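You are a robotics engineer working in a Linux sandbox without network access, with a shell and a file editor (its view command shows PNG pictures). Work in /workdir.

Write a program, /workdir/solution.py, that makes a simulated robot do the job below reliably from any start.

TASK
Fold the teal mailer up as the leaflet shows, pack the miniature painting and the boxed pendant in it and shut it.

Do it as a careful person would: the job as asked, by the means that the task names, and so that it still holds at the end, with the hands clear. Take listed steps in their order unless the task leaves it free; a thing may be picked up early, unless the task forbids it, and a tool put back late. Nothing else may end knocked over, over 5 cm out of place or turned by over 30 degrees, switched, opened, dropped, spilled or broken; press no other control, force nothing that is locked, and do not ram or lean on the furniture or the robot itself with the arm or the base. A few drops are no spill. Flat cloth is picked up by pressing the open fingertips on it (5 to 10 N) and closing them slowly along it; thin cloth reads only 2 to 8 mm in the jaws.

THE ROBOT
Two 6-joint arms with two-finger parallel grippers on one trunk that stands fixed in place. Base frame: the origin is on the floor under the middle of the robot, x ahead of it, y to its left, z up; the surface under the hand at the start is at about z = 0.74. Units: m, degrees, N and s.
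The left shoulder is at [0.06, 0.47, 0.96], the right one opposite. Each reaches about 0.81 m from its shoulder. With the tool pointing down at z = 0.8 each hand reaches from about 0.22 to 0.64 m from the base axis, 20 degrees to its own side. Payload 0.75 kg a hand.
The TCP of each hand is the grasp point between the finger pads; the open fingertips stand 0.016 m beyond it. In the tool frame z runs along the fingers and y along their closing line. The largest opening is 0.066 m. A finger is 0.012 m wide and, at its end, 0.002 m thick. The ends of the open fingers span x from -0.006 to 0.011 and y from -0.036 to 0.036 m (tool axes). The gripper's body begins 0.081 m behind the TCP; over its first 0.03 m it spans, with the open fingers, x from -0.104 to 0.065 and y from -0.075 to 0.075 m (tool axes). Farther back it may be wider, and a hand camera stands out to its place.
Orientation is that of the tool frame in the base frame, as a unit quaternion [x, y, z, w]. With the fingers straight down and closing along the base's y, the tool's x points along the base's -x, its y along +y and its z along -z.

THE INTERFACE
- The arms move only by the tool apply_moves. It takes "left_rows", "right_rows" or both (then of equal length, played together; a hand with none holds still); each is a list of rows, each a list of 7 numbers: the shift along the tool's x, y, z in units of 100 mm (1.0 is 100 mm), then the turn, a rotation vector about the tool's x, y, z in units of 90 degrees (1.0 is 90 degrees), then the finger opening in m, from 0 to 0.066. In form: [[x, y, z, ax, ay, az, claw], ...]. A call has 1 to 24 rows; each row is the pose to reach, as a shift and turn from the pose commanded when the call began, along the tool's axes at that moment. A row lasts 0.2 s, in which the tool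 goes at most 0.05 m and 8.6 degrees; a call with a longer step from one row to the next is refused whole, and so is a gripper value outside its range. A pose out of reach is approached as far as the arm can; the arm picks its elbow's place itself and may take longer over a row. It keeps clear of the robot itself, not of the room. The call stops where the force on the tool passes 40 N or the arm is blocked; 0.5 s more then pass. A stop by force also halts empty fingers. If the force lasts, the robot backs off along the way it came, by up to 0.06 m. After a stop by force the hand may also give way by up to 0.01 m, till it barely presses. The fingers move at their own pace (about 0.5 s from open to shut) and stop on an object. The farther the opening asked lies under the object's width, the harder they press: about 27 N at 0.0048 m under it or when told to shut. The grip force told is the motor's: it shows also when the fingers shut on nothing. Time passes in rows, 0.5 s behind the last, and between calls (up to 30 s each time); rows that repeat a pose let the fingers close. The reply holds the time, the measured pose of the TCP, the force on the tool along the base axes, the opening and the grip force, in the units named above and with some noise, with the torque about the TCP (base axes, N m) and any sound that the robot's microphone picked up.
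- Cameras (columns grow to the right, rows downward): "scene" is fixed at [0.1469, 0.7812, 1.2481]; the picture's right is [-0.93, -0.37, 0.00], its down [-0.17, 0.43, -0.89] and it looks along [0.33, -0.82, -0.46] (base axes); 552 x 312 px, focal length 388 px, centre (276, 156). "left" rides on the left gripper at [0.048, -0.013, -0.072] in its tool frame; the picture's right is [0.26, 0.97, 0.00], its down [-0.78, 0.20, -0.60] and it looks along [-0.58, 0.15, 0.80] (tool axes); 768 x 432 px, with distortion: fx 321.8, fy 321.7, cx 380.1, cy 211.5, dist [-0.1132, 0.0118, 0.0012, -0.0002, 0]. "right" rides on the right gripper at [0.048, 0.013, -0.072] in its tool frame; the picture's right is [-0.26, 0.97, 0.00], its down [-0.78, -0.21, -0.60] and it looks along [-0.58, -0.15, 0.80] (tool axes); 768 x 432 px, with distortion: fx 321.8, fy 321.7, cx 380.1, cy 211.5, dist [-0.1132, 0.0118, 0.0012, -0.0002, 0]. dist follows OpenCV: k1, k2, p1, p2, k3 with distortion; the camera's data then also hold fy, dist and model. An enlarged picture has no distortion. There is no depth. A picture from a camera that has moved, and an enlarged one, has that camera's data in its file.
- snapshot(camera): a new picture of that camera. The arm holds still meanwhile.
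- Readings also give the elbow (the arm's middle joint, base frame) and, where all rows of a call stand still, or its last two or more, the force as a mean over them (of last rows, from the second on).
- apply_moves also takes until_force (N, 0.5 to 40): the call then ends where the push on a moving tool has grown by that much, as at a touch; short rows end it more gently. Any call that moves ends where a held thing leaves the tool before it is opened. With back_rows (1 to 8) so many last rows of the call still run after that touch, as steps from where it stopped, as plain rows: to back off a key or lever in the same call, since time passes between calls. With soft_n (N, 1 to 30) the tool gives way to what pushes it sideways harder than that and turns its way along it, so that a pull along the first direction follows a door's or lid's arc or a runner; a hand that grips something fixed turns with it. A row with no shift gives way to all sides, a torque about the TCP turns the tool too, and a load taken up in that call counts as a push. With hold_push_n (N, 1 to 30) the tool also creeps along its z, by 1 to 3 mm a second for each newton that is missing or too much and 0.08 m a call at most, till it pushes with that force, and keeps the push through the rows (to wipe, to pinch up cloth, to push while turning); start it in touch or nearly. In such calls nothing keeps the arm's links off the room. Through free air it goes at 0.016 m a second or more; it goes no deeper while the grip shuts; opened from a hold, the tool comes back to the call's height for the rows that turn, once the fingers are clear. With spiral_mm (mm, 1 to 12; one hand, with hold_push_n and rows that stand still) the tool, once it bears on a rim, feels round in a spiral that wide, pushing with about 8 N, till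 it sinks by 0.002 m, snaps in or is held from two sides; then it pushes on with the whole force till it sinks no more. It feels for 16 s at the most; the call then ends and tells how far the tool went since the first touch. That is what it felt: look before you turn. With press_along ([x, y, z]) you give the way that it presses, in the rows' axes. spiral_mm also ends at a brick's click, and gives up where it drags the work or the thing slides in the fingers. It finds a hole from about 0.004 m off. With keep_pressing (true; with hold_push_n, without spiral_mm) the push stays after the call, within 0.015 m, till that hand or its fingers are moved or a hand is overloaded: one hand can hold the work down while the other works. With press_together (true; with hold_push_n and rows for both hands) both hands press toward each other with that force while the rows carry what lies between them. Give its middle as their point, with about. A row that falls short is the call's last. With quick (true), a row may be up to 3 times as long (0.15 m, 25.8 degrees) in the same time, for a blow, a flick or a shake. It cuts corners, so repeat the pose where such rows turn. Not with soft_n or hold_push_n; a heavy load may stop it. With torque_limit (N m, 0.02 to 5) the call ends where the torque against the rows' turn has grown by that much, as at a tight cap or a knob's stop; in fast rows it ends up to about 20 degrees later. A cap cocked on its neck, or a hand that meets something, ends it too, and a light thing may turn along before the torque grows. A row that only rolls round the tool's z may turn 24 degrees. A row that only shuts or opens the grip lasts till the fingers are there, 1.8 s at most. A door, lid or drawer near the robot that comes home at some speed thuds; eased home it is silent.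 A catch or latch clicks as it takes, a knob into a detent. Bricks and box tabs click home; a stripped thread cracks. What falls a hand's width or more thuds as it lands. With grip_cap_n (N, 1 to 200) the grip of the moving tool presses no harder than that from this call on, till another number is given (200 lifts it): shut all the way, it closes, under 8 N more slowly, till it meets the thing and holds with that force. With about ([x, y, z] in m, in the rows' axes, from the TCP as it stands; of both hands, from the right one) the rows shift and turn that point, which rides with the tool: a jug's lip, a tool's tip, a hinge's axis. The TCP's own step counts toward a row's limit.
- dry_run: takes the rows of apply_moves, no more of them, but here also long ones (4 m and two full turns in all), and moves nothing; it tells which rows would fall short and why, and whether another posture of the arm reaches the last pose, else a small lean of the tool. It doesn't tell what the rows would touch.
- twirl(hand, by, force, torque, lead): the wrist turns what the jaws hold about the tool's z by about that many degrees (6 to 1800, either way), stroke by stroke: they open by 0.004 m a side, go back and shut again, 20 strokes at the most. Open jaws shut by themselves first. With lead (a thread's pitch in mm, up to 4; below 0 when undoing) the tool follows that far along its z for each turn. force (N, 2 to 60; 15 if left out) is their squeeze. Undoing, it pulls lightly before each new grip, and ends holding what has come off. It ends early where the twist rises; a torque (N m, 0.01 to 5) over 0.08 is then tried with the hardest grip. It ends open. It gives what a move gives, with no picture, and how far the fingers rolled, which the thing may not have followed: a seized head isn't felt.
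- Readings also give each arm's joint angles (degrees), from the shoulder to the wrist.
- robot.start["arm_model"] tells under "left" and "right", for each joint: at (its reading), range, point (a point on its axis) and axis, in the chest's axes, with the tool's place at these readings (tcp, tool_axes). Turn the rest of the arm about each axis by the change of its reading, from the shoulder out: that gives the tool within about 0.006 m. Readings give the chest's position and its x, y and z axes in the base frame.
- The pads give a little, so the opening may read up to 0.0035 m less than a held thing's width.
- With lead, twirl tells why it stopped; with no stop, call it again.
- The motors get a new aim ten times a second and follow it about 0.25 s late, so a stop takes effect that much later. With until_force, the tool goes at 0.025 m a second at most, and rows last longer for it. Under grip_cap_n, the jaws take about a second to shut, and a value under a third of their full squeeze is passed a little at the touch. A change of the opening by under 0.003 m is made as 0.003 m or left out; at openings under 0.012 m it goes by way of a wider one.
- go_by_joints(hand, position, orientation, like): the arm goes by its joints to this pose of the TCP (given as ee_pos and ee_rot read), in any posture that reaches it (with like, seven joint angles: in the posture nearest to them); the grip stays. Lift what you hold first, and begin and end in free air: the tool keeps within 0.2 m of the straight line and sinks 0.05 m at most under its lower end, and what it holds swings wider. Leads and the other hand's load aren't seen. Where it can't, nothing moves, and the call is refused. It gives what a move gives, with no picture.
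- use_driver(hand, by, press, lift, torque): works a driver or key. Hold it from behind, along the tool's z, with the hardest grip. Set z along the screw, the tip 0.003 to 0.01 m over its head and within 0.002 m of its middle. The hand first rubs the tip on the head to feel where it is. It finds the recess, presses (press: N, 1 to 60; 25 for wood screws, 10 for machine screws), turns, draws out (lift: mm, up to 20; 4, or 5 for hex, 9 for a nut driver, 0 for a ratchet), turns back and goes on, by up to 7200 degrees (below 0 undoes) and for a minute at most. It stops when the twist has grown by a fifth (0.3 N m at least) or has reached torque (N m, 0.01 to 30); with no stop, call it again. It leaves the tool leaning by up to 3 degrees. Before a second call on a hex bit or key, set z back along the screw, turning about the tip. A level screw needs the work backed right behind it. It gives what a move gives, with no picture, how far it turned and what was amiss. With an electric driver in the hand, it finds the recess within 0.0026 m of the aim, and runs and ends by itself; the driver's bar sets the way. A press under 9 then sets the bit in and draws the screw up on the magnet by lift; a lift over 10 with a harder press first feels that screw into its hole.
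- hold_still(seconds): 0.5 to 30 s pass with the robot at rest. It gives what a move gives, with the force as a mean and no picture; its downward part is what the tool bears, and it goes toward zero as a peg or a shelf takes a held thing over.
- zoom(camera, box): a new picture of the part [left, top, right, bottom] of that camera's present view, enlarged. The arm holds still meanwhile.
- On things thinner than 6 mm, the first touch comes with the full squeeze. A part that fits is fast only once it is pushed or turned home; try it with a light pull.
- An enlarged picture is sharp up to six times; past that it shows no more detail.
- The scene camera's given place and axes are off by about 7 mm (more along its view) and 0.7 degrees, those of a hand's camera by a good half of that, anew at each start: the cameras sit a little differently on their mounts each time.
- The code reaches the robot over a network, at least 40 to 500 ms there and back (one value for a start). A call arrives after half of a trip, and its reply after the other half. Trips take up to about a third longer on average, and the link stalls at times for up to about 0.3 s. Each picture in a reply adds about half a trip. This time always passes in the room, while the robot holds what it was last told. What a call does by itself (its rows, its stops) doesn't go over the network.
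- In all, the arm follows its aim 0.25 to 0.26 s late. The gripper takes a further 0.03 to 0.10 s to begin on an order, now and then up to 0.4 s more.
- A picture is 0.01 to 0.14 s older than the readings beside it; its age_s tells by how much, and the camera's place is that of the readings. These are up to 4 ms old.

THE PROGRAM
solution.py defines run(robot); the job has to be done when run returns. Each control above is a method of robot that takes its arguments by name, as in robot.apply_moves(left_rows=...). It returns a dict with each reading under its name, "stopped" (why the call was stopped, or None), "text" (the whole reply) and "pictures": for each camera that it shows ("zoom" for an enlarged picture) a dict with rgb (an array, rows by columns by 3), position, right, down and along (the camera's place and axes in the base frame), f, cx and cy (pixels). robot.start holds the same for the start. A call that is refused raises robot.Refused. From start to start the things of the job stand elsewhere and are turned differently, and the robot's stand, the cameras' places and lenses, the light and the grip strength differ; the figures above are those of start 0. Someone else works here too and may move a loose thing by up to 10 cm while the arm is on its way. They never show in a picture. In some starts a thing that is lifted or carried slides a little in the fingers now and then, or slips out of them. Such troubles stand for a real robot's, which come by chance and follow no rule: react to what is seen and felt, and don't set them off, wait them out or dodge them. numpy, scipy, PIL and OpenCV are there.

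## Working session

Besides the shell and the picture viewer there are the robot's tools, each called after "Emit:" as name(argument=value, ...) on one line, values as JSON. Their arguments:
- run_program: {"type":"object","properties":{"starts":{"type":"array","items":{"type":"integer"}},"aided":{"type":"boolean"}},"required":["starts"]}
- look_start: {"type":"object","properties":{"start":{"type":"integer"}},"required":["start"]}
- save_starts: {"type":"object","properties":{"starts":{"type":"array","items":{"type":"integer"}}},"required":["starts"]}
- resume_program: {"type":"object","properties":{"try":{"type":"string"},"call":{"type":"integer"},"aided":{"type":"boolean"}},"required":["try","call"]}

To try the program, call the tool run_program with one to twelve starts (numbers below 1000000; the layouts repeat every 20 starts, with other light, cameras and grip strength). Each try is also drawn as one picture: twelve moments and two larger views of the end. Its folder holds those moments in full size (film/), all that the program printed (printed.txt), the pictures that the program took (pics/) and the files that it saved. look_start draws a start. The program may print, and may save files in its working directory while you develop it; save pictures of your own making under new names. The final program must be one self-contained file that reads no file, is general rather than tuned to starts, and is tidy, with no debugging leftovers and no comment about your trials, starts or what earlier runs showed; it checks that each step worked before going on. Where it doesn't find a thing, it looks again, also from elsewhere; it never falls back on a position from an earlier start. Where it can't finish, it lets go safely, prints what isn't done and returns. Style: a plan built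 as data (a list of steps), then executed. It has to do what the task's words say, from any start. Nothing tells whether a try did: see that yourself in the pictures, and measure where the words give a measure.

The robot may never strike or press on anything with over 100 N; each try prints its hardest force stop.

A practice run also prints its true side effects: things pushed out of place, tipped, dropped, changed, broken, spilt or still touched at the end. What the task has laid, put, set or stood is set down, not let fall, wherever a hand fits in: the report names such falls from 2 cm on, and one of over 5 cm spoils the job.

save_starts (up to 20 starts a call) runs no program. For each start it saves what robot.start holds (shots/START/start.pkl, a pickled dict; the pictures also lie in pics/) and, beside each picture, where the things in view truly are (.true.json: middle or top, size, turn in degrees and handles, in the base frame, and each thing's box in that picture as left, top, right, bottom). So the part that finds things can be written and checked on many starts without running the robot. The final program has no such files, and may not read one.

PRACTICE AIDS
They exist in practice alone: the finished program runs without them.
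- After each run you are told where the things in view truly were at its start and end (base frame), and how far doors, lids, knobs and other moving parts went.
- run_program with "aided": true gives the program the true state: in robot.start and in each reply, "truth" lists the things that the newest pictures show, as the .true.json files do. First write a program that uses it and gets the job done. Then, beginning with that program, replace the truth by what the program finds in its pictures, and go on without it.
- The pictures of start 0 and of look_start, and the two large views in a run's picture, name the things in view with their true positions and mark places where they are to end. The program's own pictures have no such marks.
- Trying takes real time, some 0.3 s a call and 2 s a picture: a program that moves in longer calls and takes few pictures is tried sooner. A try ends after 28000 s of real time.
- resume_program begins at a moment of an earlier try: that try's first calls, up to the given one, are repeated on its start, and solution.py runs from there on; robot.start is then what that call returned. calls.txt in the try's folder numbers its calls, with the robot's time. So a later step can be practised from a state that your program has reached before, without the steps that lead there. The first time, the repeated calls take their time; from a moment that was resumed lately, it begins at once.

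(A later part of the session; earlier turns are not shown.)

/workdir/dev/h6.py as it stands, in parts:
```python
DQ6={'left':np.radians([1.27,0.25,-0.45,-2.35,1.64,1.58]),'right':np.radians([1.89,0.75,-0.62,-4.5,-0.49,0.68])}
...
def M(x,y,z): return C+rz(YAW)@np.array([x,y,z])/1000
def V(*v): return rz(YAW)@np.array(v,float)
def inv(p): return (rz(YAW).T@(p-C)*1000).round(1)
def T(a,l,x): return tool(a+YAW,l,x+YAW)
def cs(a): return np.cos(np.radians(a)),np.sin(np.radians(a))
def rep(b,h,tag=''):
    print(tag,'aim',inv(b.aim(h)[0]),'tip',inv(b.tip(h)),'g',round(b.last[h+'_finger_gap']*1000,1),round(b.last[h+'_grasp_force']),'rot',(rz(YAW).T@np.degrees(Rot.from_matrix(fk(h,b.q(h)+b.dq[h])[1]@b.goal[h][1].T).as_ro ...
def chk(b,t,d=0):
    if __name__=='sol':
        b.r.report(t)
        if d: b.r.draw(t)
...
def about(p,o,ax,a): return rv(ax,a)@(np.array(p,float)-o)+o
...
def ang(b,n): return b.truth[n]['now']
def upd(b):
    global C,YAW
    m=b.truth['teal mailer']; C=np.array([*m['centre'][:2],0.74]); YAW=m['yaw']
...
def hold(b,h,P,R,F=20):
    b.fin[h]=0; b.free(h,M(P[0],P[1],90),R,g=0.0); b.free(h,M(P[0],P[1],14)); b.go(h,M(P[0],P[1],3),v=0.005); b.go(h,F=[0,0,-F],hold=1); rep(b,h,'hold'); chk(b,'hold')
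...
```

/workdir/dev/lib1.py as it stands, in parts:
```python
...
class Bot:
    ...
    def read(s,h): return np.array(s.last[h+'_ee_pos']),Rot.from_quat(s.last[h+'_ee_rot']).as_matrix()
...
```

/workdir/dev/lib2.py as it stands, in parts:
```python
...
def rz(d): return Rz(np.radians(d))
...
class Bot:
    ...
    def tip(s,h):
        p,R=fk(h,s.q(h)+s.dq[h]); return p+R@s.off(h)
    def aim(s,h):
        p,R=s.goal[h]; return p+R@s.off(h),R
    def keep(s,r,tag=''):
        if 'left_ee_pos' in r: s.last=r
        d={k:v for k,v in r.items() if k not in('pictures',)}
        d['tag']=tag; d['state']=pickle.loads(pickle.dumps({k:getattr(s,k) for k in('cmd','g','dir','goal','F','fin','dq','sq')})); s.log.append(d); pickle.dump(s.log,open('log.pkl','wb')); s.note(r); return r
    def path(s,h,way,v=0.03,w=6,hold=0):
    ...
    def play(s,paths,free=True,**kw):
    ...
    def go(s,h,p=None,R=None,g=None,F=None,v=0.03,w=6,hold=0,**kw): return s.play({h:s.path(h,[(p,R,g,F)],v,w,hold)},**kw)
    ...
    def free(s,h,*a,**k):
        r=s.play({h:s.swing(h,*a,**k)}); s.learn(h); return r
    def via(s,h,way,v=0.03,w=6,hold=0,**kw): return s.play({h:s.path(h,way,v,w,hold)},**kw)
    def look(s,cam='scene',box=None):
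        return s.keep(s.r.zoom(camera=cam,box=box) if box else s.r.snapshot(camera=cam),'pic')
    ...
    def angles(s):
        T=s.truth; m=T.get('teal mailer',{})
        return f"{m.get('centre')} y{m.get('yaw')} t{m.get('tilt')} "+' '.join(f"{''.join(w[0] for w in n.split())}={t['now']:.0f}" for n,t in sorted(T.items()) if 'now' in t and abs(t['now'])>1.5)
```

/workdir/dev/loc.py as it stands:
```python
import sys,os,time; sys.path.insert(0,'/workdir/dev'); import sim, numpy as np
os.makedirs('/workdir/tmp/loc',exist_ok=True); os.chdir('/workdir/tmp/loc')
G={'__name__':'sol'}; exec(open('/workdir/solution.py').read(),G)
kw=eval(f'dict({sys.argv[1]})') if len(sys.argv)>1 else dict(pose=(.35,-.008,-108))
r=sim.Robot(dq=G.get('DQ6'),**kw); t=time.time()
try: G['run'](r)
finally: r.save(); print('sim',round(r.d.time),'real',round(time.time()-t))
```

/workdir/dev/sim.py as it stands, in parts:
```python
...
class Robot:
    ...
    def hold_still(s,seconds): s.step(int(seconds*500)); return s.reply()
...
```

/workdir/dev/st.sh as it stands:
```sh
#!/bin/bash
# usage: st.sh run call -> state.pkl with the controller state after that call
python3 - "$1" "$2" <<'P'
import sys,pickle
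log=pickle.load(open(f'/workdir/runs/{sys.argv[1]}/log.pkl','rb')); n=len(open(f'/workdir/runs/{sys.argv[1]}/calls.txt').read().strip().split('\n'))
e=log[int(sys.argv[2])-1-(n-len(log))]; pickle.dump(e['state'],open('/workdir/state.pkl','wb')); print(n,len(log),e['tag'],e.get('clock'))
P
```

Emit:
resume_program(try="runs/016_start6", call=25, aided=true)

```text
start 6: the program ran to its end; ended at 97 s after 32 calls; force stops 0; side effects: mailer back is still touched; mailer right back ear is still touched; picture: runs/024_start6/film.png
truly, at the start (base frame, m): teal mailer middle [0.35, -0.008, 0.741], turned -108.0 degrees; miniature painting middle [0.365, 0.304, 0.748], turned -84.0 degrees; teal mailer inside top [0.354, -0.009, 0.743], turned -108.0 degrees; boxed pendant middle [0.338, -0.267, 0.749], turned -91.0 degrees; teal mailer right wall top middle [0.303, -0.152, 0.741], turned to -0.0 degrees (shut 90.0, open 0.0); teal mailer right outer wall middle [0.314, -0.12, 0.741], turned to -0.0 degrees (shut 90.0, open 0.0); teal mailer right inner wall middle [0.293, -0.182, 0.741], turned to -0.0 degrees (shut 90.0, open 0.0); teal mailer right back ear middle [0.392, -0.135, 0.741], turned to 0.0 degrees (shut 90.0, open 0.0); teal mailer right front ear middle [0.241, -0.085, 0.741], turned to -0.0 degrees (shut 90.0, open 0.0); teal mailer right lid wing middle [0.472, -0.152, 0.741], turned to 0.0 degrees (shut 90.0, open 0.0); teal mailer back wall middle [0.428, -0.034, 0.741], turned to -0.0 degrees (shut 90.0, open 0.0); teal mailer left front ear middle [0.308, 0.119, 0.741], turned to -0.0 degrees (shut 90.0, open 0.0); teal mailer front wall middle [0.274, 0.017, 0.741], turned to 0.0 degrees (shut 90.0, open 0.0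); teal mailer left wall top middle [0.398, 0.135, 0.741], turned to -0.0 degrees (shut 90.0, open 0.0); teal mailer left inner wall middle [0.408, 0.165, 0.741], turned to -0.0 degrees (shut 90.0, open 0.0); teal mailer left outer wall middle [0.387, 0.104, 0.741], turned to -0.0 degrees (shut 90.0, open 0.0)
truly, at the end (base frame, m): teal mailer middle [0.347, -0.004, 0.742], turned -108.0 degrees; miniature painting middle [0.365, 0.304, 0.748], turned -84.0 degrees; teal mailer inside top [0.351, -0.005, 0.743], turned -108.0 degrees; boxed pendant middle [0.338, -0.267, 0.749], turned -91.0 degrees; teal mailer right back ear middle [0.395, -0.115, 0.763], turned to 73.5 degrees (shut 90.0, open 0.0); teal mailer back wall middle [0.425, -0.029, 0.741], turned to 0.0 degrees (shut 90.0, open 0.0); teal mailer left back ear middle [0.456, 0.074, 0.742], turned to 0.1 degrees (shut 90.0, open 0.0); teal mailer right lid wing middle [0.47, -0.147, 0.742], turned to 0.2 degrees (shut 90.0, open 0.0); teal mailer left outer wall middle [0.384, 0.109, 0.742], turned to 0.1 degrees (shut 90.0, open 0.0); teal mailer right outer wall middle [0.311, -0.116, 0.742], turned to 0.0 degrees (shut 90.0, open 0.0); teal mailer left lid wing middle [0.531, 0.04, 0.742], turned to 0.1 degrees (shut 90.0, open 0.0); teal mailer right wall top middle [0.301, -0.147, 0.742], turned to -0.0 degrees (shut 90.0, open 0.0); teal mailer lid middle [0.5, -0.053, 0.741], turned to 0.0 degrees (shut 90.0, open 0.0); teal mailer left wall top middle [0.394, 0.14, 0.742], turned to -0.0 degrees (shut 90.0, open 0.0); teal mailer right inner wall middle [0.291, -0.178, 0.742], turned to -0.0 degrees (shut 90.0, open 0.0); teal mailer left inner wall middle [0.404, 0.17, 0.742], turned to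 -0.0 degrees (shut 90.0, open 0.0)
truly, parts that move: teal mailer right wall top turns from 90 (shut) to 0 (open) degrees: -0 at the start, -0 to -0 on the way, -0 at the end; teal mailer right outer wall turns from 90 (shut) to 0 (open) degrees: -0 at the start, -0 to -0 on the way, 0 at the end; teal mailer right inner wall turns from 90 (shut) to 0 (open) degrees: -0 at the start, -0 to -0 on the way, -0 at the end; teal mailer right back ear turns from 90 (shut) to 0 (open) degrees: 0 at the start, 0 to 142.2 on the way, 73.5 at the end; teal mailer right front ear turns from 90 (shut) to 0 (open) degrees: -0 at the start, -0 to -0 on the way, -0 at the end; teal mailer right lid wing turns from 90 (shut) to 0 (open) degrees: 0 at the start, 0 to 0.2 on the way, 0.2 at the end; teal mailer back wall turns from 90 (shut) to 0 (open) degrees: -0 at the start, -0 to -0 on the way, 0 at the end; teal mailer left front ear turns from 90 (shut) to 0 (open) degrees: -0 at the start, -0 to -0 on the way, -0 at the end
4] g 9.8 0 rot [-0.3  0.1 -0.4] F [ 2.  0. -6.] [-2. -6. 23.] [0.347, -0.004, 0.742] y-108.0 t0 rbe=48
      0.0 [ 0.62 -1.24 -0.32 -0.98  0.07  0.85]
back [0.347, -0.004, 0.742] y-108.0 t0 rbe=22
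60 aim [105.3  75.   33.7] tip [106.3  75.3  33.9] g 9.8 0 rot [-0.2 -0.1 -0.1] F [ 8. -5.  5.] [-3. -6. 23.] [0.347, -0.004, 0.742] y-108.0 t0 rbe=60
      0.0 [ 0.33  0.38 -0.38 -0.2   0.02  0.2 ]
70 aim [99.4 75.  36.7] tip [101.2  75.7  36.4] g 9.8 0 rot [-0.1 -0.  -0.7] F [ 8. -4.  2.] [-3. -5. 24.] [0.347, -0.004, 0.742] y-108.0 t0 rbe=68
      0.1 [ 0.36  0.42 -0.68 -0.25  0.47 -0.19]
back [0.347, -0.004, 0.742] y-108.0 t0 rbe=36
80 aim [93.1 75.  38.7] tip [94.3 76.  39.1] g 9.8 0 rot [-0.2 -0.1 -0.3] F [ 8. -4.  2.] [-3. -6. 23.] [0.347, -0.004, 0.742] y-108.0 t0 rbe=78
      0.0 [ 0.42  0.29 -0.25 -0.37 -0.05  0.21]
90 aim [86.5 75.  39.5] tip [88.  76.1 40. ] g 9.8 0 rot [ 0.3 -0.3 -0.4] F [ 8. -3.  2.] [-3. -5. 23.] [0.347, -0.004, 0.742] y-108.0 t0 rbe=87
      0.0 [ 0.22  0.35 -0.37  0.33  0.15 -0.39]
back [0.347, -0.004, 0.742] y-108.0 t0 rbe=49
100 aim [79.9 75.  39.2] tip [81.7 76.4 39.3] g 9.8 0 rot [ 0.2 -0.2 -0.6] F [ 8. -3.  4.] [-3. -5. 23.] [0.347, -0.004, 0.742] y-108.0 t0 rbe=96
      0.0 [ 0.31  0.33 -0.48  0.13  0.33 -0.37]
110 aim [73.4 75.  37.7] tip [75.9 76.4 38.3] g 9.8 0 rot [ 0.2 -0.1 -0.3] F [ 9. -4.  2.] [-3. -4. 23.] [0.347, -0.004, 0.742] y-108.0 t0 rbe=104
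      0.1 [ 0.39  0.45 -0.68 -0.04  0.44  0.13]
back [0.347, -0.004, 0.742] y-108.0 t0 rbe=54
120 aim [67.3 75.  35.2] tip [69.8 76.3 36. ] g 9.8 0 rot [ 0.2 -0.3 -0.4] F [10. -4.  2.] [-3. -5. 23.] [0.347, -0.004, 0.742] y-108.0 t0 rbe=112
      0.1 [ 0.3   0.37 -0.48  0.14  0.17 -0.23]
130 aim [61.7 75.  31.6] tip [63.6 76.5 32.5] g 9.8 0 rot [ 0.3 -0.3 -0.4] F [10. -5.  3.] [-1. -4. 23.] [0.347, -0.004, 0.742] y-108.0 t0 rbe=123
      0.0 [ 0.3   0.24 -0.28  0.15  0.1  -0.17]
back [0.347, -0.004, 0.742] y-108.0 t0 rbe=66
140 aim [56.9 75.  27.1] tip [59.8 76.4 28.6] g 9.8 0 rot [-0.  -0.1 -0.4] F [ 8. -4.  2.] [-2. -4. 24.] [0.347, -0.004, 0.742] y-108.0 t0 rbe=132
      0.0 [ 0.46  0.47 -0.65 -0.21  0.29  0.17]
150 aim [52.8 75.  21.8] tip [54.9 76.4 23.9] g 9.8 0 rot [ 0.  -0.1 -0.4] F [10. -5.  3.] [-2. -4. 23.] [0.347, -0.004, 0.742] y-108.0 t0 rbe=142
      0.1 [ 0.42  0.38 -0.37 -0.2   0.09  0.11]
back [0.347, -0.004, 0.742] y-108.0 t0 rbe=74
[0.347, -0.004, 0.742] y-108.0 t0 rbe=74
[0.347, -0.004, 0.742] y-108.0 t0 rbe=74
[0.347, -0.004, 0.742] y-108.0 t0 rbe=74
```

```bash
cd /workdir; cut -c1-175 runs/024_start6/printed.txt | head -24
```

```text
released aim [135.  75.  37.] tip [137.7  77.5  35.3] g 66.1 0 rot [ 0.1 -0.2  0.4] F [-9.  5. -3.] [-2. -3. 25.] [0.351, -0.008, 0.742] y-108.0 t0 rbe=25
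hold aim [-50.  60.   3.] tip [-49.6  62.2   2.2] g 0.0 24 rot [ 0.2  0.  -0.1] F [ -4. -10.  22.] [-7.  4. -4.] [0.347, -0.004, 0.742] y-108.0 t0 rbe=25
low aim [138.  75.   9.] tip [137.8  75.8  10.3] g 10.1 0 rot [ 0.2 -0.   0.3] F [ 4. -3.  4.] [-3. -7. 22.] [0.347, -0.004, 0.742] y-108.0 t0 rbe=25
35 aim [117.   75.   22.1] tip [118.4  76.9  20.7] g 9.8 0 rot [-0.3 -0.1 -0.6] F [-0.  1. -5.] [-3. -7. 23.] [0.347, -0.004, 0.742] y-108.0 t0 rbe=39
      0.0 [ 0.5  -1.22 -0.36 -0.35 -0.29  0.03]
45 aim [112.9  75.   27.3] tip [114.   77.1  26.4] g 9.8 0 rot [-0.3  0.1 -0.4] F [ 2.  0. -6.] [-2. -6. 23.] [0.347, -0.004, 0.742] y-108.0 t0 rbe=48
      0.0 [ 0.62 -1.24 -0.32 -0.98  0.07  0.85]
back [0.347, -0.004, 0.742] y-108.0 t0 rbe=22
60 aim [105.3  75.   33.7] tip [106.3  75.3  33.9] g 9.8 0 rot [-0.2 -0.1 -0.1] F [ 8. -5.  5.] [-3. -6. 23.] [0.347, -0.004, 0.742] y-108.0 t0 rbe=60
      0.0 [ 0.33  0.38 -0.38 -0.2   0.02  0.2 ]
70 aim [99.4 75.  36.7] tip [101.2  75.7  36.4] g 9.8 0 rot [-0.1 -0.  -0.7] F [ 8. -4.  2.] [-3. -5. 24.] [0.347, -0.004, 0.742] y-108.0 t0 rbe=68
      0.1 [ 0.36  0.42 -0.68 -0.25  0.47 -0.19]
back [0.347, -0.004, 0.742] y-108.0 t0 rbe=36
80 aim [93.1 75.  38.7] tip [94.3 76.  39.1] g 9.8 0 rot [-0.2 -0.1 -0.3] F [ 8. -4.  2.] [-3. -6. 23.] [0.347, -0.004, 0.742] y-108.0 t0 rbe=78
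      0.0 [ 0.42  0.29 -0.25 -0.37 -0.05  0.21]
90 aim [86.5 75.  39.5] tip [88.  76.1 40. ] g 9.8 0 rot [ 0.3 -0.3 -0.4] F [ 8. -3.  2.] [-3. -5. 23.] [0.347, -0.004, 0.742] y-108.0 t0 rbe=87
      0.0 [ 0.22  0.35 -0.37  0.33  0.15 -0.39]
back [0.347, -0.004, 0.742] y-108.0 t0 rbe=49
100 aim [79.9 75.  39.2] tip [81.7 76.4 39.3] g 9.8 0 rot [ 0.2 -0.2 -0.6] F [ 8. -3.  4.] [-3. -5. 23.] [0.347, -0.004, 0.742] y-108.0 t0 rbe=96
      0.0 [ 0.31  0.33 -0.48  0.13  0.33 -0.37]
110 aim [73.4 75.  37.7] tip [75.9 76.4 38.3] g 9.8 0 rot [ 0.2 -0.1 -0.3] F [ 9. -4.  2.] [-3. -4. 23.] [0.347, -0.004, 0.742] y-108.0 t0 rbe=104
      0.1 [ 0.39  0.45 -0.68 -0.04  0.44  0.13]
back [0.347, -0.004, 0.742] y-108.0 t0 rbe=54
120 aim [67.3 75.  35.2] tip [69.8 76.3 36. ] g 9.8 0 rot [ 0.2 -0.3 -0.4] F [10. -4.  2.] [-3. -5. 23.] [0.347, -0.004, 0.742] y-108.0 t0 rbe=112
```

```bash
cd /workdir; tail -5 runs/024_start6/calls.txt; dev/st.sh 024_start6 55
cat > dev/e20.py <<'E'
def wait(b,n=3,t=4):
    print('now',b.angles())
    for i in range(n): b.keep(b.r.hold_still(seconds=t)); print('  wait',b.angles())
def run(robot):
    b=Bot(robot,DQ6); h='right'; H=np.array([85,0,1.5]); ax=[0,-1,0]
    def P(a,r=38): return M(*about([85+r,75,0],H,ax,a)),T(0,np.interp(a,[20,110],[38,0]),270)
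    if __name__=='sol':
        hold(b,'left',(-50,60),T(180,30,270)); b.free(h,M(150,75,40),T(0,38,270),g=.01); b.fin[h]=1; b.via(h,[P(20),P(50),P(75)],v=.006)
    b.via(h,[P(50),P(30),P(15),(M(145,75,12),)],v=.008); wait(b); b.look(h); b.look()
    b.via(h,[P(a) for a in range(15,166,15)],v=.006); rep(b,h,165); chk(b,165)
    b.go(h,M(48,75,8),v=.004,hold=1); rep(b,h,'flat'); b.go(h,F=[0,0,-8]); rep(b,h,'pressed'); chk(b,180); b.look(h); wait(b,1)
    b.via(h,[P(a) for a in range(165,14,-15)]+[(M(145,75,12),)],v=.008); wait(b); b.look(h); b.look()
E
cat dev/lib2.py dev/h6.py dev/e20.py > solution.py; python3 dev/loc.py "pose=(.35,-.008,-108),angles={'right back ear':25}" | grep touch | cut -c1-220
```

```text
53 75.9 s apply_moves
54 76.0 s snapshot
55 76.2 s snapshot
56 86.8 s hold_still
57 97.4 s hold_still
57 32 pic None
    hold touch ['l:back wall'] near [] 
    165 touch ['l:back wall', 'r:right back ear'] near ['left rail|right rail 13'] 
    180 touch ['l:back wall', 'r:right back ear'] near ['left rail|right rail 0'] 
```

```bash
cd /workdir; sed -i 's/\[38,0\]/[38,10]/' dev/e20.py; cat dev/lib2.py dev/h6.py dev/e20.py > solution.py; python3 dev/loc.py "pose=(.35,-.008,-108),angles={'right back ear':25}" | grep touch | cut -c1-220
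```

```text
    hold touch ['l:back wall'] near [] 
    165 touch ['l:back wall', 'r:right back ear'] near [] 
    180 touch ['l:back wall', 'r:right back ear'] near [] 
```

Emit:
resume_program(try="runs/024_start6", call=55, aided=true)

```text
start 6: the program ran to its end; ended at 126 s after 18 calls; force stops 0; side effects: mailer back is still touched; picture: runs/025_start6/film.png
truly, at the start (base frame, m): teal mailer middle [0.35, -0.008, 0.741], turned -108.0 degrees; miniature painting middle [0.365, 0.304, 0.748], turned -84.0 degrees; teal mailer inside top [0.354, -0.009, 0.743], turned -108.0 degrees; boxed pendant middle [0.338, -0.267, 0.749], turned -91.0 degrees; teal mailer right wall top middle [0.303, -0.152, 0.741], turned to -0.0 degrees (shut 90.0, open 0.0); teal mailer right outer wall middle [0.314, -0.12, 0.741], turned to -0.0 degrees (shut 90.0, open 0.0); teal mailer right inner wall middle [0.293, -0.182, 0.741], turned to -0.0 degrees (shut 90.0, open 0.0); teal mailer right back ear middle [0.392, -0.135, 0.741], turned to 0.0 degrees (shut 90.0, open 0.0); teal mailer right front ear middle [0.241, -0.085, 0.741], turned to -0.0 degrees (shut 90.0, open 0.0); teal mailer right lid wing middle [0.472, -0.152, 0.741], turned to 0.0 degrees (shut 90.0, open 0.0); teal mailer back wall middle [0.428, -0.034, 0.741], turned to -0.0 degrees (shut 90.0, open 0.0); teal mailer left front ear middle [0.308, 0.119, 0.741], turned to -0.0 degrees (shut 90.0, open 0.0); teal mailer front wall middle [0.274, 0.017, 0.741], turned to 0.0 degrees (shut 90.0, open 0.0); teal mailer left wall top middle [0.398, 0.135, 0.741], turned to -0.0 degrees (shut 90.0, open 0.0); teal mailer left inner wall middle [0.408, 0.165, 0.741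], turned to -0.0 degrees (shut 90.0, open 0.0); teal mailer left outer wall middle [0.387, 0.104, 0.741], turned to -0.0 degrees (shut 90.0, open 0.0)
truly, at the end (base frame, m): teal mailer middle [0.347, -0.004, 0.742], turned -108.0 degrees; miniature painting middle [0.365, 0.304, 0.748], turned -84.0 degrees; teal mailer inside top [0.351, -0.005, 0.743], turned -108.0 degrees; boxed pendant middle [0.338, -0.267, 0.749], turned -91.0 degrees; teal mailer back wall middle [0.425, -0.029, 0.741], turned to 0.0 degrees (shut 90.0, open 0.0); teal mailer left back ear middle [0.456, 0.074, 0.742], turned to 0.2 degrees (shut 90.0, open 0.0); teal mailer right back ear middle [0.398, -0.105, 0.764], turned to 101.4 degrees (shut 90.0, open 0.0); teal mailer right wall top middle [0.301, -0.147, 0.742], turned to -0.0 degrees (shut 90.0, open 0.0); teal mailer right inner wall middle [0.291, -0.178, 0.742], turned to -0.0 degrees (shut 90.0, open 0.0); teal mailer right outer wall middle [0.311, -0.116, 0.742], turned to 0.0 degrees (shut 90.0, open 0.0); teal mailer left outer wall middle [0.384, 0.109, 0.742], turned to 0.1 degrees (shut 90.0, open 0.0); teal mailer left lid wing middle [0.531, 0.04, 0.742], turned to 0.1 degrees (shut 90.0, open 0.0); teal mailer right lid wing middle [0.47, -0.147, 0.742], turned to 0.2 degrees (shut 90.0, open 0.0); teal mailer lid middle [0.5, -0.053, 0.741], turned to 0.0 degrees (shut 90.0, open 0.0); teal mailer left wall top middle [0.394, 0.14, 0.742], turned to -0.0 degrees (shut 90.0, open 0.0); teal mailer left inner wall middle [0.404, 0.17, 0.742], turned to -0.0 degrees (shut 90.0, open 0.0)
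truly, parts that move: teal mailer right wall top turns from 90 (shut) to 0 (open) degrees: -0 at the start, -0 to -0 on the way, -0 at the end; teal mailer right outer wall turns from 90 (shut) to 0 (open) degrees: -0 at the start, -0 to -0 on the way, 0 at the end; teal mailer right inner wall turns from 90 (shut) to 0 (open) degrees: -0 at the start, -0 to -0 on the way, -0 at the end; teal mailer right back ear turns from 90 (shut) to 0 (open) degrees: 0 at the start, 0 to 172 on the way, 101.4 at the end; teal mailer right front ear turns from 90 (shut) to 0 (open) degrees: -0 at the start, -0 to -0 on the way, -0 at the end; teal mailer right lid wing turns from 90 (shut) to 0 (open) degrees: 0 at the start, 0 to 0.2 on the way, 0.2 at the end; teal mailer back wall turns from 90 (shut) to 0 (open) degrees: -0 at the start, -0 to -0 on the way, 0 at the end; teal mailer left front ear turns from 90 (shut) to 0 (open) degrees: -0 at the start, -0 to -0 on the way, -0 at the end
now [0.347, -0.004, 0.742] y-108.0 t0 rbe=72
  wait [0.347, -0.004, 0.742] y-108.0 t0 rbe=72
  wait [0.347, -0.004, 0.742] y-108.0 t0 rbe=72
  wait [0.347, -0.004, 0.742] y-108.0 t0 rbe=72
165 aim [48.7 75.  12.8] tip [50.2 76.1 13.3] g 9.8 0 rot [ 0.3 -0.4 -0.1] F [ 8. -4.  4.] [-2. -2. 23.] [0.347, -0.004, 0.742] y-108.0 t0 rbe=160
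flat aim [48. 75.  8.] tip [48.4 76.4  9.7] g 9.8 0 rot [ 0.4 -0.1 -0.1] F [ 4. -2.  4.] [-1. -2. 23.] [0.347, -0.004, 0.742] y-108.0 t0 rbe=167
pressed aim [48. 75.  8.] tip [49.  76.1  6.7] g 9.8 0 rot [ 0.3 -0.3 -0.1] F [ 4. -3. 10.] [-1. -2. 21.] [0.347, -0.004, 0.742] y-108.0 t0 rbe=172
now [0.347, -0.004, 0.742] y-108.0 t0 rbe=172
  wait [0.347, -0.004, 0.742] y-108.0 t0 rbe=172
now [0.347, -0.004, 0.742] y-108.0 t0 rbe=101
  wait [0.347, -0.004, 0.742] y-108.0 t0 rbe=101
  wait [0.347, -0.004, 0.742] y-108.0 t0 rbe=101
  wait [0.347, -0.004, 0.742] y-108.0 t0 rbe=101
```

```bash
cd /workdir; rm state.pkl
cat >> dev/h6.py <<'E'
def other(h): return 'left' if h=='right' else 'right'
def duo(b,h,way,N=20,share=.7,**k):
    P=b.path(h,way,**k); o=other(h); p,R=b.aim(o)
    return b.play({h:P,o:[(p,R,b.g[o],np.array([-share*e[3][0],-share*e[3][1],-N])) for e in P]})
E
cat > dev/e21.py <<'E'
def run(robot):
    b=Bot(robot,DQ6); h='right'
    b.free('right',M(150,-60,170),T(0,0,0))
    hold(b,'left',(-20,15),T(170,38,260))
    pu=np.array([.22,-.975,0]); n=np.array([0,-1.,0])
    for lean,F,dz in((4.5,5,2),(4.5,10,2),(4.5,15,2),(12,10,2),(4.5,10,9)):
        upd(b); E=np.array([50,-110.3,0]); R=T(270,lean,0); b.fin[h]=int(np.sign(R[:,1]@V(*n)))
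        if lean>10: b.free(h,M(*(E+5*n+[0,0,20])),R,g=.03)
        else: b.free(h,M(*(E+5*n+[0,0,20])),R,g=.066)
        b.free(h,M(*(E+5*n+[0,0,5]))); b.go(h,M(*(E+5*n+[0,0,-1])),v=.003); z0=inv(b.tip(h))[2]; f0=b.last[h+'_force'][2]
        duo(b,h,[(M(*(E+[0,0,-1])),None,None,V(*(-F*pu)))])
        def pr():
            a=ang(b,'front wall'); t=inv(b.tip(h)); return a,f"a{a:.1f} z{t[2]:.1f} ov{3+59*np.sin(np.radians(a))-t[2]:.1f} y{t[1]:.1f} f{(rz(YAW).T@b.last[h+'_force'])[1]:.0f} |"
        s=f'lean {lean} F {F} z0 {z0} f0 {f0}: '+pr()[1]; top=0
        for k in range(1,8):
            duo(b,h,[(M(*(E+[0,0,-1+dz*k])),None,None,V(*(-F*pu)))],v=.02); a,t=pr(); s+=t
            if a<top-1 or a>12: break
            if a>2.5 and top<=2.5: b.keep(robot.hold_still(seconds=2)); a,t=pr(); s+='WAIT '+t
            top=max(a,top)
        print(s); chk(b,'')
        duo(b,h,[(M(*(E+[0,-4,22])),)],v=.02); print(b.angles())
E
cat dev/lib2.py dev/h6.py dev/e21.py > solution.py; python3 dev/loc.py | cut -c1-260
```

```text
hold aim [-20.  15.   3.] tip [-18.9  14.5   3.7] g -0.8 6 rot [ 0.  -0.1 -0.1] F [-1. -2. 21.] [0. 0. 0.] [0.35, -0.0083, 0.7415] y-108.0 t0 
    hold touch ['l:base'] near [] 
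lean 4.5 F 5 z0 0.2 f0 14.36145908349831: a0.5 z0.2 ov3.3 y-114.2 f-7 |a2.1 z1.9 ov3.3 y-109.8 f-6 |a6.7 z6.6 ov3.3 y-109.6 f-6 |WAIT a6.9 z6.9 ov3.2 y-109.6 f-7 |a8.6 z8.6 ov3.2 y-109.4 f-4 |a10.4 z10.5 ov3.2 y-109.2 f-5 |a12.2 z12.3 ov3.2 y-108.9 f-5 |
     touch ['l:base', 'r:table', 'r:front wall'] near ['right rail|stand 11'] 
[0.3503, -0.008, 0.7415] y-108.0 t0 
lean 4.5 F 10 z0 0.2 f0 12.552722017498029: a0.1 z0.2 ov2.9 y-109.7 f-10 |a1.7 z1.9 ov2.9 y-109.6 f-11 |a6.6 z6.9 ov2.9 y-109.4 f-10 |WAIT a6.8 z7.1 ov2.9 y-109.4 f-10 |a8.7 z9.0 ov2.9 y-109.3 f-10 |a10.7 z11.1 ov2.9 y-109.0 f-10 |a12.6 z13.1 ov2.8 y-108.7 f-1
     touch ['l:base', 'r:front wall', 'r:table'] near ['right rail|stand 12'] 
[0.3506, -0.0075, 0.7415] y-108.2 t0 
lean 4.5 F 15 z0 0.1 f0 14.07860322304492: a0.1 z0.3 ov2.8 y-109.2 f-15 |a1.7 z1.9 ov2.9 y-109.2 f-15 |a6.9 z7.3 ov2.8 y-109.0 f-15 |WAIT a7.2 z7.6 ov2.8 y-109.1 f-15 |a9.2 z9.6 ov2.8 y-108.9 f-16 |a11.3 z11.8 ov2.8 y-108.7 f-15 |a13.5 z13.9 ov2.9 y-108.3 f-15
     touch ['l:base', 'r:front wall', 'r:table'] near ['right rail|stand 12'] 
[0.3507, -0.007, 0.7415] y-108.3 t0 
lean 12 F 10 z0 7.5 f0 21.26538312216614: a0.3 z7.5 ov-4.2 y-117.7 f-12 |a0.4 z9.8 ov-6.4 y-67.0 f0 |a0.4 z9.7 ov-6.3 y-67.4 f0 |a0.4 z10.1 ov-6.7 y-67.4 f0 |a0.4 z12.1 ov-8.7 y-67.3 f0 |a0.5 z14.1 ov-10.6 y-67.1 f0 |a0.5 z16.1 ov-12.6 y-67.3 f0 |a0.5 z18.0 ov
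     touch ['l:base', 'r:front wall'] near ['right rail|stand -0', 'right cam|stand 0'] 
[0.3501, -0.0075, 0.7415] y-108.2 t0 
lean 4.5 F 10 z0 0.2 f0 17.251788494644835: a0.4 z0.2 ov3.2 y-112.0 f-10 |a9.2 z9.4 ov3.0 y-109.4 f-9 |WAIT a9.7 z9.8 ov3.1 y-109.4 f-9 |a17.9 z18.1 ov3.0 y-107.7 f-9 |
     touch ['l:base', 'r:table', 'r:front wall'] near ['right rail|stand 0', 'right cam|stand 20'] 
[0.3502, -0.0068, 0.7415] y-108.4 t0 
sim 65 real 8
```

```bash
cd /workdir; sed -i 's/(12,10,2),//' dev/e21.py; cat dev/lib2.py dev/h6.py dev/e21.py > solution.py; python3 dev/loc.py | grep touch
```

```text
    hold touch ['l:base'] near [] 
     touch ['l:base', 'r:table', 'r:front wall'] near ['right rail|stand 11'] 
     touch ['l:base', 'r:front wall', 'r:table'] near ['right rail|stand 12'] 
     touch ['l:base', 'r:front wall', 'r:table'] near ['right rail|stand 12'] 
     touch ['l:base', 'r:front wall', 'r:table'] near ['right rail|stand 12'] 
```

Emit:
run_program(starts=[6], aided=true)

```text
start 6: the program ran to its end; ended at 69 s after 52 calls; force stops 0; side effects: mailer is still touched; picture: runs/026_start6/film.png
truly, at the start (base frame, m): teal mailer middle [0.35, -0.008, 0.741], turned -108.0 degrees; miniature painting middle [0.365, 0.304, 0.748], turned -84.0 degrees; teal mailer inside top [0.354, -0.009, 0.743], turned -108.0 degrees; boxed pendant middle [0.338, -0.267, 0.749], turned -91.0 degrees; teal mailer right wall top middle [0.303, -0.152, 0.741], turned to -0.0 degrees (shut 90.0, open 0.0); teal mailer right outer wall middle [0.314, -0.12, 0.741], turned to -0.0 degrees (shut 90.0, open 0.0); teal mailer right inner wall middle [0.293, -0.182, 0.741], turned to -0.0 degrees (shut 90.0, open 0.0); teal mailer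 right back ear middle [0.392, -0.135, 0.741], turned to 0.0 degrees (shut 90.0, open 0.0); teal mailer right front ear middle [0.241, -0.085, 0.741], turned to -0.0 degrees (shut 90.0, open 0.0); teal mailer right lid wing middle [0.472, -0.152, 0.741], turned to 0.0 degrees (shut 90.0, open 0.0); teal mailer back wall middle [0.428, -0.034, 0.741], turned to -0.0 degrees (shut 90.0, open 0.0); teal mailer left front ear middle [0.308, 0.119, 0.741], turned to -0.0 degrees (shut 90.0, open 0.0); teal mailer front wall middle [0.274, 0.017, 0.741], turned to 0.0 degrees (shut 90.0, open 0.0); teal mailer left wall top middle [0.398, 0.135, 0.741], turned to -0.0 degrees (shut 90.0, open 0.0); teal mailer left inner wall middle [0.408, 0.165, 0.741], turned to -0.0 degrees (shut 90.0, open 0.0); teal mailer left outer wall middle [0.387, 0.104, 0.741], turned to -0.0 degrees (shut 90.0, open 0.0)
truly, at the end (base frame, m): teal mailer middle [0.354, -0.01, 0.741], turned -106.0 degrees; miniature painting middle [0.365, 0.304, 0.748], turned -84.0 degrees; teal mailer inside top [0.358, -0.011, 0.743], turned -106.0 degrees; boxed pendant middle [0.338, -0.267, 0.749], turned -91.0 degrees; teal mailer front wall middle [0.276, 0.013, 0.742], turned to 0.1 degrees (shut 90.0, open 0.0); teal mailer back wall middle [0.432, -0.033, 0.741], turned to 0.0 degrees (shut 90.0, open 0.0); teal mailer right front ear middle [0.247, -0.091, 0.742], turned to 0.0 degrees (shut 90.0, open 0.0); teal mailer left outer wall middle [0.387, 0.103, 0.742], turned to 0.4 degrees (shut 90.0, open 0.0); teal mailer left back ear middle [0.46, 0.07, 0.742], turned to 0.0 degrees (shut 90.0, open 0.0); teal mailer right outer wall middle [0.32, -0.123, 0.742], turned to 0.1 degrees (shut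 90.0, open 0.0); teal mailer left wall top middle [0.396, 0.134, 0.742], turned to -0.0 degrees (shut 90.0, open 0.0); teal mailer left front ear middle [0.308, 0.115, 0.742], turned to 0.0 degrees (shut 90.0, open 0.0); teal mailer right wall top middle [0.311, -0.155, 0.742], turned to -0.0 degrees (shut 90.0, open 0.0); teal mailer lid middle [0.508, -0.056, 0.742], turned to -0.0 degrees (shut 90.0, open 0.0); teal mailer right back ear middle [0.4, -0.136, 0.742], turned to 0.1 degrees (shut 90.0, open 0.0); teal mailer left inner wall middle [0.405, 0.165, 0.742], turned to -0.0 degrees (shut 90.0, open 0.0)
truly, parts that move: teal mailer right wall top turns from 90 (shut) to 0 (open) degrees: -0 at the start, -0 to -0 on the way, -0 at the end; teal mailer right outer wall turns from 90 (shut) to 0 (open) degrees: -0 at the start, -0 to 0.1 on the way, 0.1 at the end; teal mailer right inner wall turns from 90 (shut) to 0 (open) degrees: -0 at the start, -0 to -0 on the way, -0 at the end; teal mailer right back ear turns from 90 (shut) to 0 (open) degrees: 0 at the start, 0 to 0.1 on the way, 0.1 at the end; teal mailer right front ear turns from 90 (shut) to 0 (open) degrees: -0 at the start, -0 to -0 on the way, 0 at the end; teal mailer right lid wing turns from 90 (shut) to 0 (open) degrees: 0 at the start, 0 to 0 on the way, 0 at the end; teal mailer back wall turns from 90 (shut) to 0 (open) degrees: -0 at the start, -0 to 0.1 on the way, 0 at the end; teal mailer left front ear turns from 90 (shut) to 0 (open) degrees: -0 at the start, -0 to -0 on the way, 0 at the end
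hold aim [-20.  15.   3.] tip [-18.7  15.8   2.3] g 0.0 24 rot [ 0.3 -0.  -0.2] F [-2. -3. 23.] [-3.  1.  2.] [0.351, -0.008, 0.741] y-108.0 t0 
lean 4.5 F 5 z0 0.4 f0 6.5: a0.0 z0.2 ov2.8 y-111.6 f-8 |a0.1 z0.3 ov2.8 y-111.4 f-6 |a2.8 z3.2 ov2.7 y-111.1 f-6 |WAIT a3.6 z4.0 ov2.7 y-111.0 f-6 |a4.1 z4.5 ov2.7 y-111.0 f-6 |a5.3 z5.6 ov2.8 y-110.7 f-7 |a7.0 z7.3 ov2.9 y-110.7 f-5 |a8.3 z8.7 ov2.8 y-110.3 f-6 |a-0.0 z12.4 ov-9.4 y-106.6 f-2 |
[0.351, -0.009, 0.741] y-108.0 t0 
lean 4.5 F 10 z0 0.3 f0 6.8: a0.0 z0.1 ov2.9 y-110.6 f-12 |a0.1 z0.2 ov2.9 y-110.5 f-12 |a1.5 z1.6 ov2.9 y-110.1 f-10 |a3.1 z3.3 ov2.9 y-110.2 f-9 |WAIT a3.9 z4.2 ov2.8 y-110.1 f-10 |a4.4 z4.9 ov2.6 y-110.1 f-9 |a7.0 z7.7 ov2.5 y-109.7 f-9 |a8.8 z9.6 ov2.4 y-109.2 f-8 |a10.6 z11.4 ov2.5 y-109.2 f-9 |
[0.352, -0.009, 0.741] y-108.0 t0 
lean 4.5 F 15 z0 0.2 f0 8.7: a0.0 z-0.1 ov3.1 y-110.8 f-17 |a0.1 z-0.0 ov3.1 y-110.4 f-15 |a0.8 z0.9 ov2.9 y-108.7 f-15 |a2.7 z3.0 ov2.8 y-108.5 f-14 |WAIT a3.3 z3.4 ov3.0 y-108.4 f-14 |a4.7 z4.7 ov3.1 y-108.0 f-13 |a7.0 z7.3 ov2.9 y-107.9 f-14 |a8.8 z9.1 ov2.9 y-107.5 f-14 |a10.5 z10.9 ov2.9 y-107.0 f-14 |
[0.354, -0.01, 0.741] y-107.0 t0 
lean 4.5 F 10 z0 0.1 f0 7.2: a0.0 z-0.1 ov3.1 y-111.0 f-10 |a6.7 z6.9 ov3.0 y-110.5 f-9 |WAIT a7.9 z8.3 ov2.8 y-110.2 f-8 |a14.4 z15.8 ov1.9 y-109.1 f-11 |
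[0.354, -0.01, 0.741] y-106.0 t0
```

```bash
cd /workdir
cat > dev/e22.py <<'E'
def run(robot):
    b=Bot(robot,DQ6); h='right'; H=np.array([0,-51.4,1.5]); ax=[-1,0,0]
    b.free('right',M(150,-60,170),T(0,0,0))
    hold(b,'left',(-20,25),T(170,38,260))
    pu=np.array([.22,-.975,0]); n=np.array([0,-1.,0]); F=17
    E=np.array([50,-110.3,0]); R=T(270,4.5,0); b.fin[h]=int(np.sign(R[:,1]@V(*n)))
    b.free(h,M(*(E+4*n+[0,0,20])),R,g=.066)
    b.free(h,M(*(E+4*n+[0,0,5]))); b.go(h,M(*(E+4*n+[0,0,-1])),v=.003)
    duo(b,h,[(M(*(E+[0,0,-1])),None,None,V(*(-5*pu)))])
    duo(b,h,[(None,None,None,V(*(-10*pu))+[0,0,-12])])
    duo(b,h,[(None,None,None,V(*(-F*pu))+[0,0,-6])])
    def pr():
        a=ang(b,'front wall'); t=inv(b.tip(h)); return a,f"a{a:.1f} z{t[2]:.1f} ov{1.5+1.5*cs(a)[0]+59*cs(a)[1]-t[2]:.1f} y{t[1]:.1f} f{(rz(YAW).T@b.last[h+'_force'])[1]:.0f} |"
    s=pr()[1]; top=0
    def P(a): return M(*about(E+[0,0,-1],H,ax,a)),None,None,V(*(-np.interp(a,[0,25,50],[F,F,10])*pu))
    for a in range(7,50,7):
        duo(b,h,[P(a)],v=.004); a,t=pr(); s+=t
        if a<top-1: print(s); return
        top=a
    print(s); chk(b,'lift',1)
    duo(b,h,[(M(50,-118,14),)],v=.004); print('set',b.angles()); upd(b)
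    R=T(0,30,0); b.free(h,M(30,-118,14),R)
    def Q(a): return M(*about([30,-51.4-np.interp(a,[60,100],[50,42]),0],H,ax,a)),
    b.via(h,[(M(30,-103,14),),(M(30,-95,22),),(M(30,-85,31),)],v=.005); print('in',b.angles()); prev=50
    for top,dwell in((70,0),(90,0),(110,0),(130,0),(130,10),(145,0),(160,0),(170,0)):
        b.via(h,[Q(a) for a in np.linspace(prev,top,2+int((top-prev)/10))[1:]],v=.008); rep(b,h,top); a=ang(b,'front wall')
        if dwell: b.keep(robot.hold_still(seconds=dwell))
        prev=max(35,top*.4)
        b.via(h,[Q(a) for a in np.linspace(top,prev,2+int((top-prev)/10))[1:]],v=.01); s=b.angles(); t=b.aim(h)[0]
        b.go(h,t+V(0,-.012,0),v=.012); print('back',s,'->',ang(b,'front wall')); chk(b,top,top==160)
    b.look(h); b.look()
E
cat dev/lib2.py dev/h6.py dev/e22.py > solution.py; python3 dev/loc.py | cut -c1-260
```

```text
hold aim [-20.  25.   3.] tip [-18.9  24.5   3.7] g -0.8 6 rot [ 0.  -0.1 -0.1] F [-1. -2. 21.] [0. 0. 0.] [0.35, -0.0083, 0.7415] y-108.0 t0 
    hold touch ['l:base'] near [] 
a0.3 z0.2 ov3.1 y-109.2 f-17 |a10.9 z11.2 ov2.9 y-108.4 f-17 |a18.7 z18.9 ov2.9 y-106.7 f-16 |a27.9 z27.6 ov2.8 y-103.4 f-16 |a37.9 z36.3 ov2.6 y-98.2 f-14 |a47.5 z43.8 ov2.2 y-92.0 f-12 |a57.4 z49.8 ov2.2 y-84.3 f-9 |a65.5 z54.0 ov1.8 y-77.3 f-6 |
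    lift touch ['l:base', 'r:table', 'r:front wall'] near ['right rail|stand 12'] 
set [0.3501, -0.0071, 0.7415] y-108.4 t0 fw=47
in [0.3501, -0.0072, 0.7415] y-108.3 t0 fw=54
70 aim [ 30.  -69.2  46.1] tip [ 30.5 -80.4  45.5] g 66.3 2 rot [-0.3 -0.3  1.1] F [ 1. -3.  0.] [-1. -2. 22.] [0.3501, -0.0073, 0.7415] y-108.3 t0 fw=62
back [0.3501, -0.0073, 0.7415] y-108.3 t0 fw=47 -> 46.8
    70 touch ['l:base', 'r:front wall'] near ['right rail|stand 7', 'right cam|right front ear 15'] {'r -q4': -8.82}
90 aim [ 30.  -52.9  45.5] tip [ 28.8 -69.8  46.8] g 66.5 3 rot [-0.6 -0.2  1.5] F [ 3. -5.  4.] [-1. -2. 21.] [0.3501, -0.0072, 0.7414] y-108.3 t0 fw=73
back [0.3501, -0.0073, 0.7415] y-108.3 t0 fw=55 -> 54.7
    90 touch ['l:base', 'r:front wall'] near [] {'r -q4': -11.49}
110 aim [ 30.  -38.4  41.5] tip [ 26.9 -51.5  44.3] g 66.4 2 rot [-0.5  0.2  1. ] F [ 1. -4.  4.] [-1. -2. 21.] [0.3501, -0.0073, 0.7414] y-108.3 t0 fw=92
back [0.3501, -0.0073, 0.7415] y-108.3 t0 fw=73 -> 73.1
    110 touch ['l:base', 'r:front wall'] near ['left cam|front wall 20'] {'r -q4': -12.45}
130 aim [ 30.  -25.6  34.6] tip [ 26.  -41.9  38.3] g 66.4 2 rot [-0.7  0.2  1.3] F [ 1. -4.  5.] [-1. -1. 21.] [0.3501, -0.0073, 0.7414] y-108.3 t0 fw=107
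back [0.3501, -0.0074, 0.7415] y-108.3 t0 fw=89 -> 88.8
    130 touch ['l:base', 'r:front wall'] near ['left cam|front wall 6', 'left cam|left front ear 10'] {'r -q4': -13.37}
130 aim [ 30.  -25.6  34.6] tip [ 27.3 -37.7  37.7] g 66.3 2 rot [-0.5  0.1  1.1] F [ 2. -4.  5.] [-1. -2. 21.] [0.3501, -0.0072, 0.7414] y-108.3 t0 fw=114
back [0.3501, -0.0071, 0.7415] y-108.3 t0 fw=96 -> 95.5
    130 touch ['l:base', 'r:front wall'] near ['left cam|front wall 0', 'left cam|left front ear 10'] {'r -q4': -13.37}
145 aim [ 30.  -17.9  26.8] tip [ 27.6 -27.5  31.7] g 66.4 2 rot [-0.4  0.2  0.9] F [ 5. -4.  9.] [-1. -2. 21.] [0.3503, -0.0068, 0.7414] y-108.4 t0 fw=133 lfe=-3 rfe=-3
back [0.3503, -0.0067, 0.7415] y-108.4 t0 fw=114 -> 114.3
    145 touch ['l:base', 'r:front wall'] near ['left cam|front wall 0', 'left cam|left front ear 10'] {'r -q4': -14.02}
160 aim [ 30.  -12.4  17.3] tip [ 27.6 -20.9  26.1] g 66.5 3 rot [-0.5  0.4  1. ] F [11. -5. 17.] [-2. -2. 22.] [0.3506, -0.0057, 0.7414] y-108.7 t0 fw=146 lfe=-17 rfe=-17
back [0.3518, -0.0057, 0.7415] y-108.7 t0 fw=126 lfe=-2 rfe=-2 -> 124.0
    160 touch ['l:base', 'r:front wall'] near ['left cam|front wall 0', 'left cam|left front ear 11'] {'r -q4': -14.56}
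170 aim [ 30.  -10.3  10.3] tip [ 27.3 -14.9  16.4] g 66.3 2 rot [-0.3  0.4  0.4] F [ 5. -3. 10.] [-1. -2. 22.] [0.3523, -0.0044, 0.7414] y-109.0 t0 fw=163 lfe=-55 rfe=-55
back [0.3527, -0.0045, 0.7415] y-109.0 t0 fw=143 lfe=-39 rfe=-39 -> 142.6
    170 touch ['l:base', 'r:front wall'] near ['left cam|front wall 0', 'right cam|right front ear 13', 'left cam|left front ear 16'] {'r -q4': -14.87}
sim 83 real 10
```

```bash
cd /workdir; python3 - <<'E'
s=open('dev/e22.py').read()
s=s.replace("hold(b,'left',(-20,25),T(170,38,260))","hold(b,'left',(-35,40),T(150,30,330))")
s=s.replace("R=T(0,30,0); b.free(h,M(30,-118,14),R)","R=T(0,0,0); b.free(h,M(68,-118,14),R)")
s=s.replace("M(30,","M(68,").replace("[30,-51.4","[68,-51.4").replace("H,ax,a)),\n    b.via","H,ax,a)),None,np.interp(a,[90,120],[.066,.012])\n    b.via")
s=s.replace("(70,0),(90,0),(110,0),(130,0),(130,10),(145,0),(160,0),(170,0)","(80,0),(100,0),(120,0),(140,0),(140,10),(155,0),(170,0),(180,0)").replace("top*.4","top*.35")
s=s.replace("np.interp(a,[90,120],[.066,.012])","np.interp(a,[80,100],[.066,.03])")
open('dev/e22.py','w').write(s)
E
cat dev/lib2.py dev/h6.py dev/e22.py > solution.py; python3 dev/loc.py | grep touch | cut -c1-260
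```

```text
    hold touch ['l:base'] near [] 
    lift touch ['l:base', 'r:table', 'r:front wall'] near ['right rail|stand 12'] 
    80 touch ['l:base', 'r:front wall'] near ['right rail|stand 18'] 
    100 touch ['l:base', 'r:front wall'] near [] 
    120 touch ['l:base', 'r:front wall'] near [] 
    140 touch ['l:base', 'r:front wall'] near [] 
    140 touch ['l:base', 'r:front wall'] near [] 
    155 touch ['l:base', 'r:front wall'] near [] 
    170 touch ['l:base', 'r:front wall'] near ['left cam|right d405 9'] 
    180 touch ['l:base', 'r:front wall'] near ['left cam|right d405 0'] 
```

```bash
cd /workdir; sed -i 's/,(180,0)//' dev/e22.py; cat dev/lib2.py dev/h6.py dev/e22.py > solution.py
```

```text
(no output)
```

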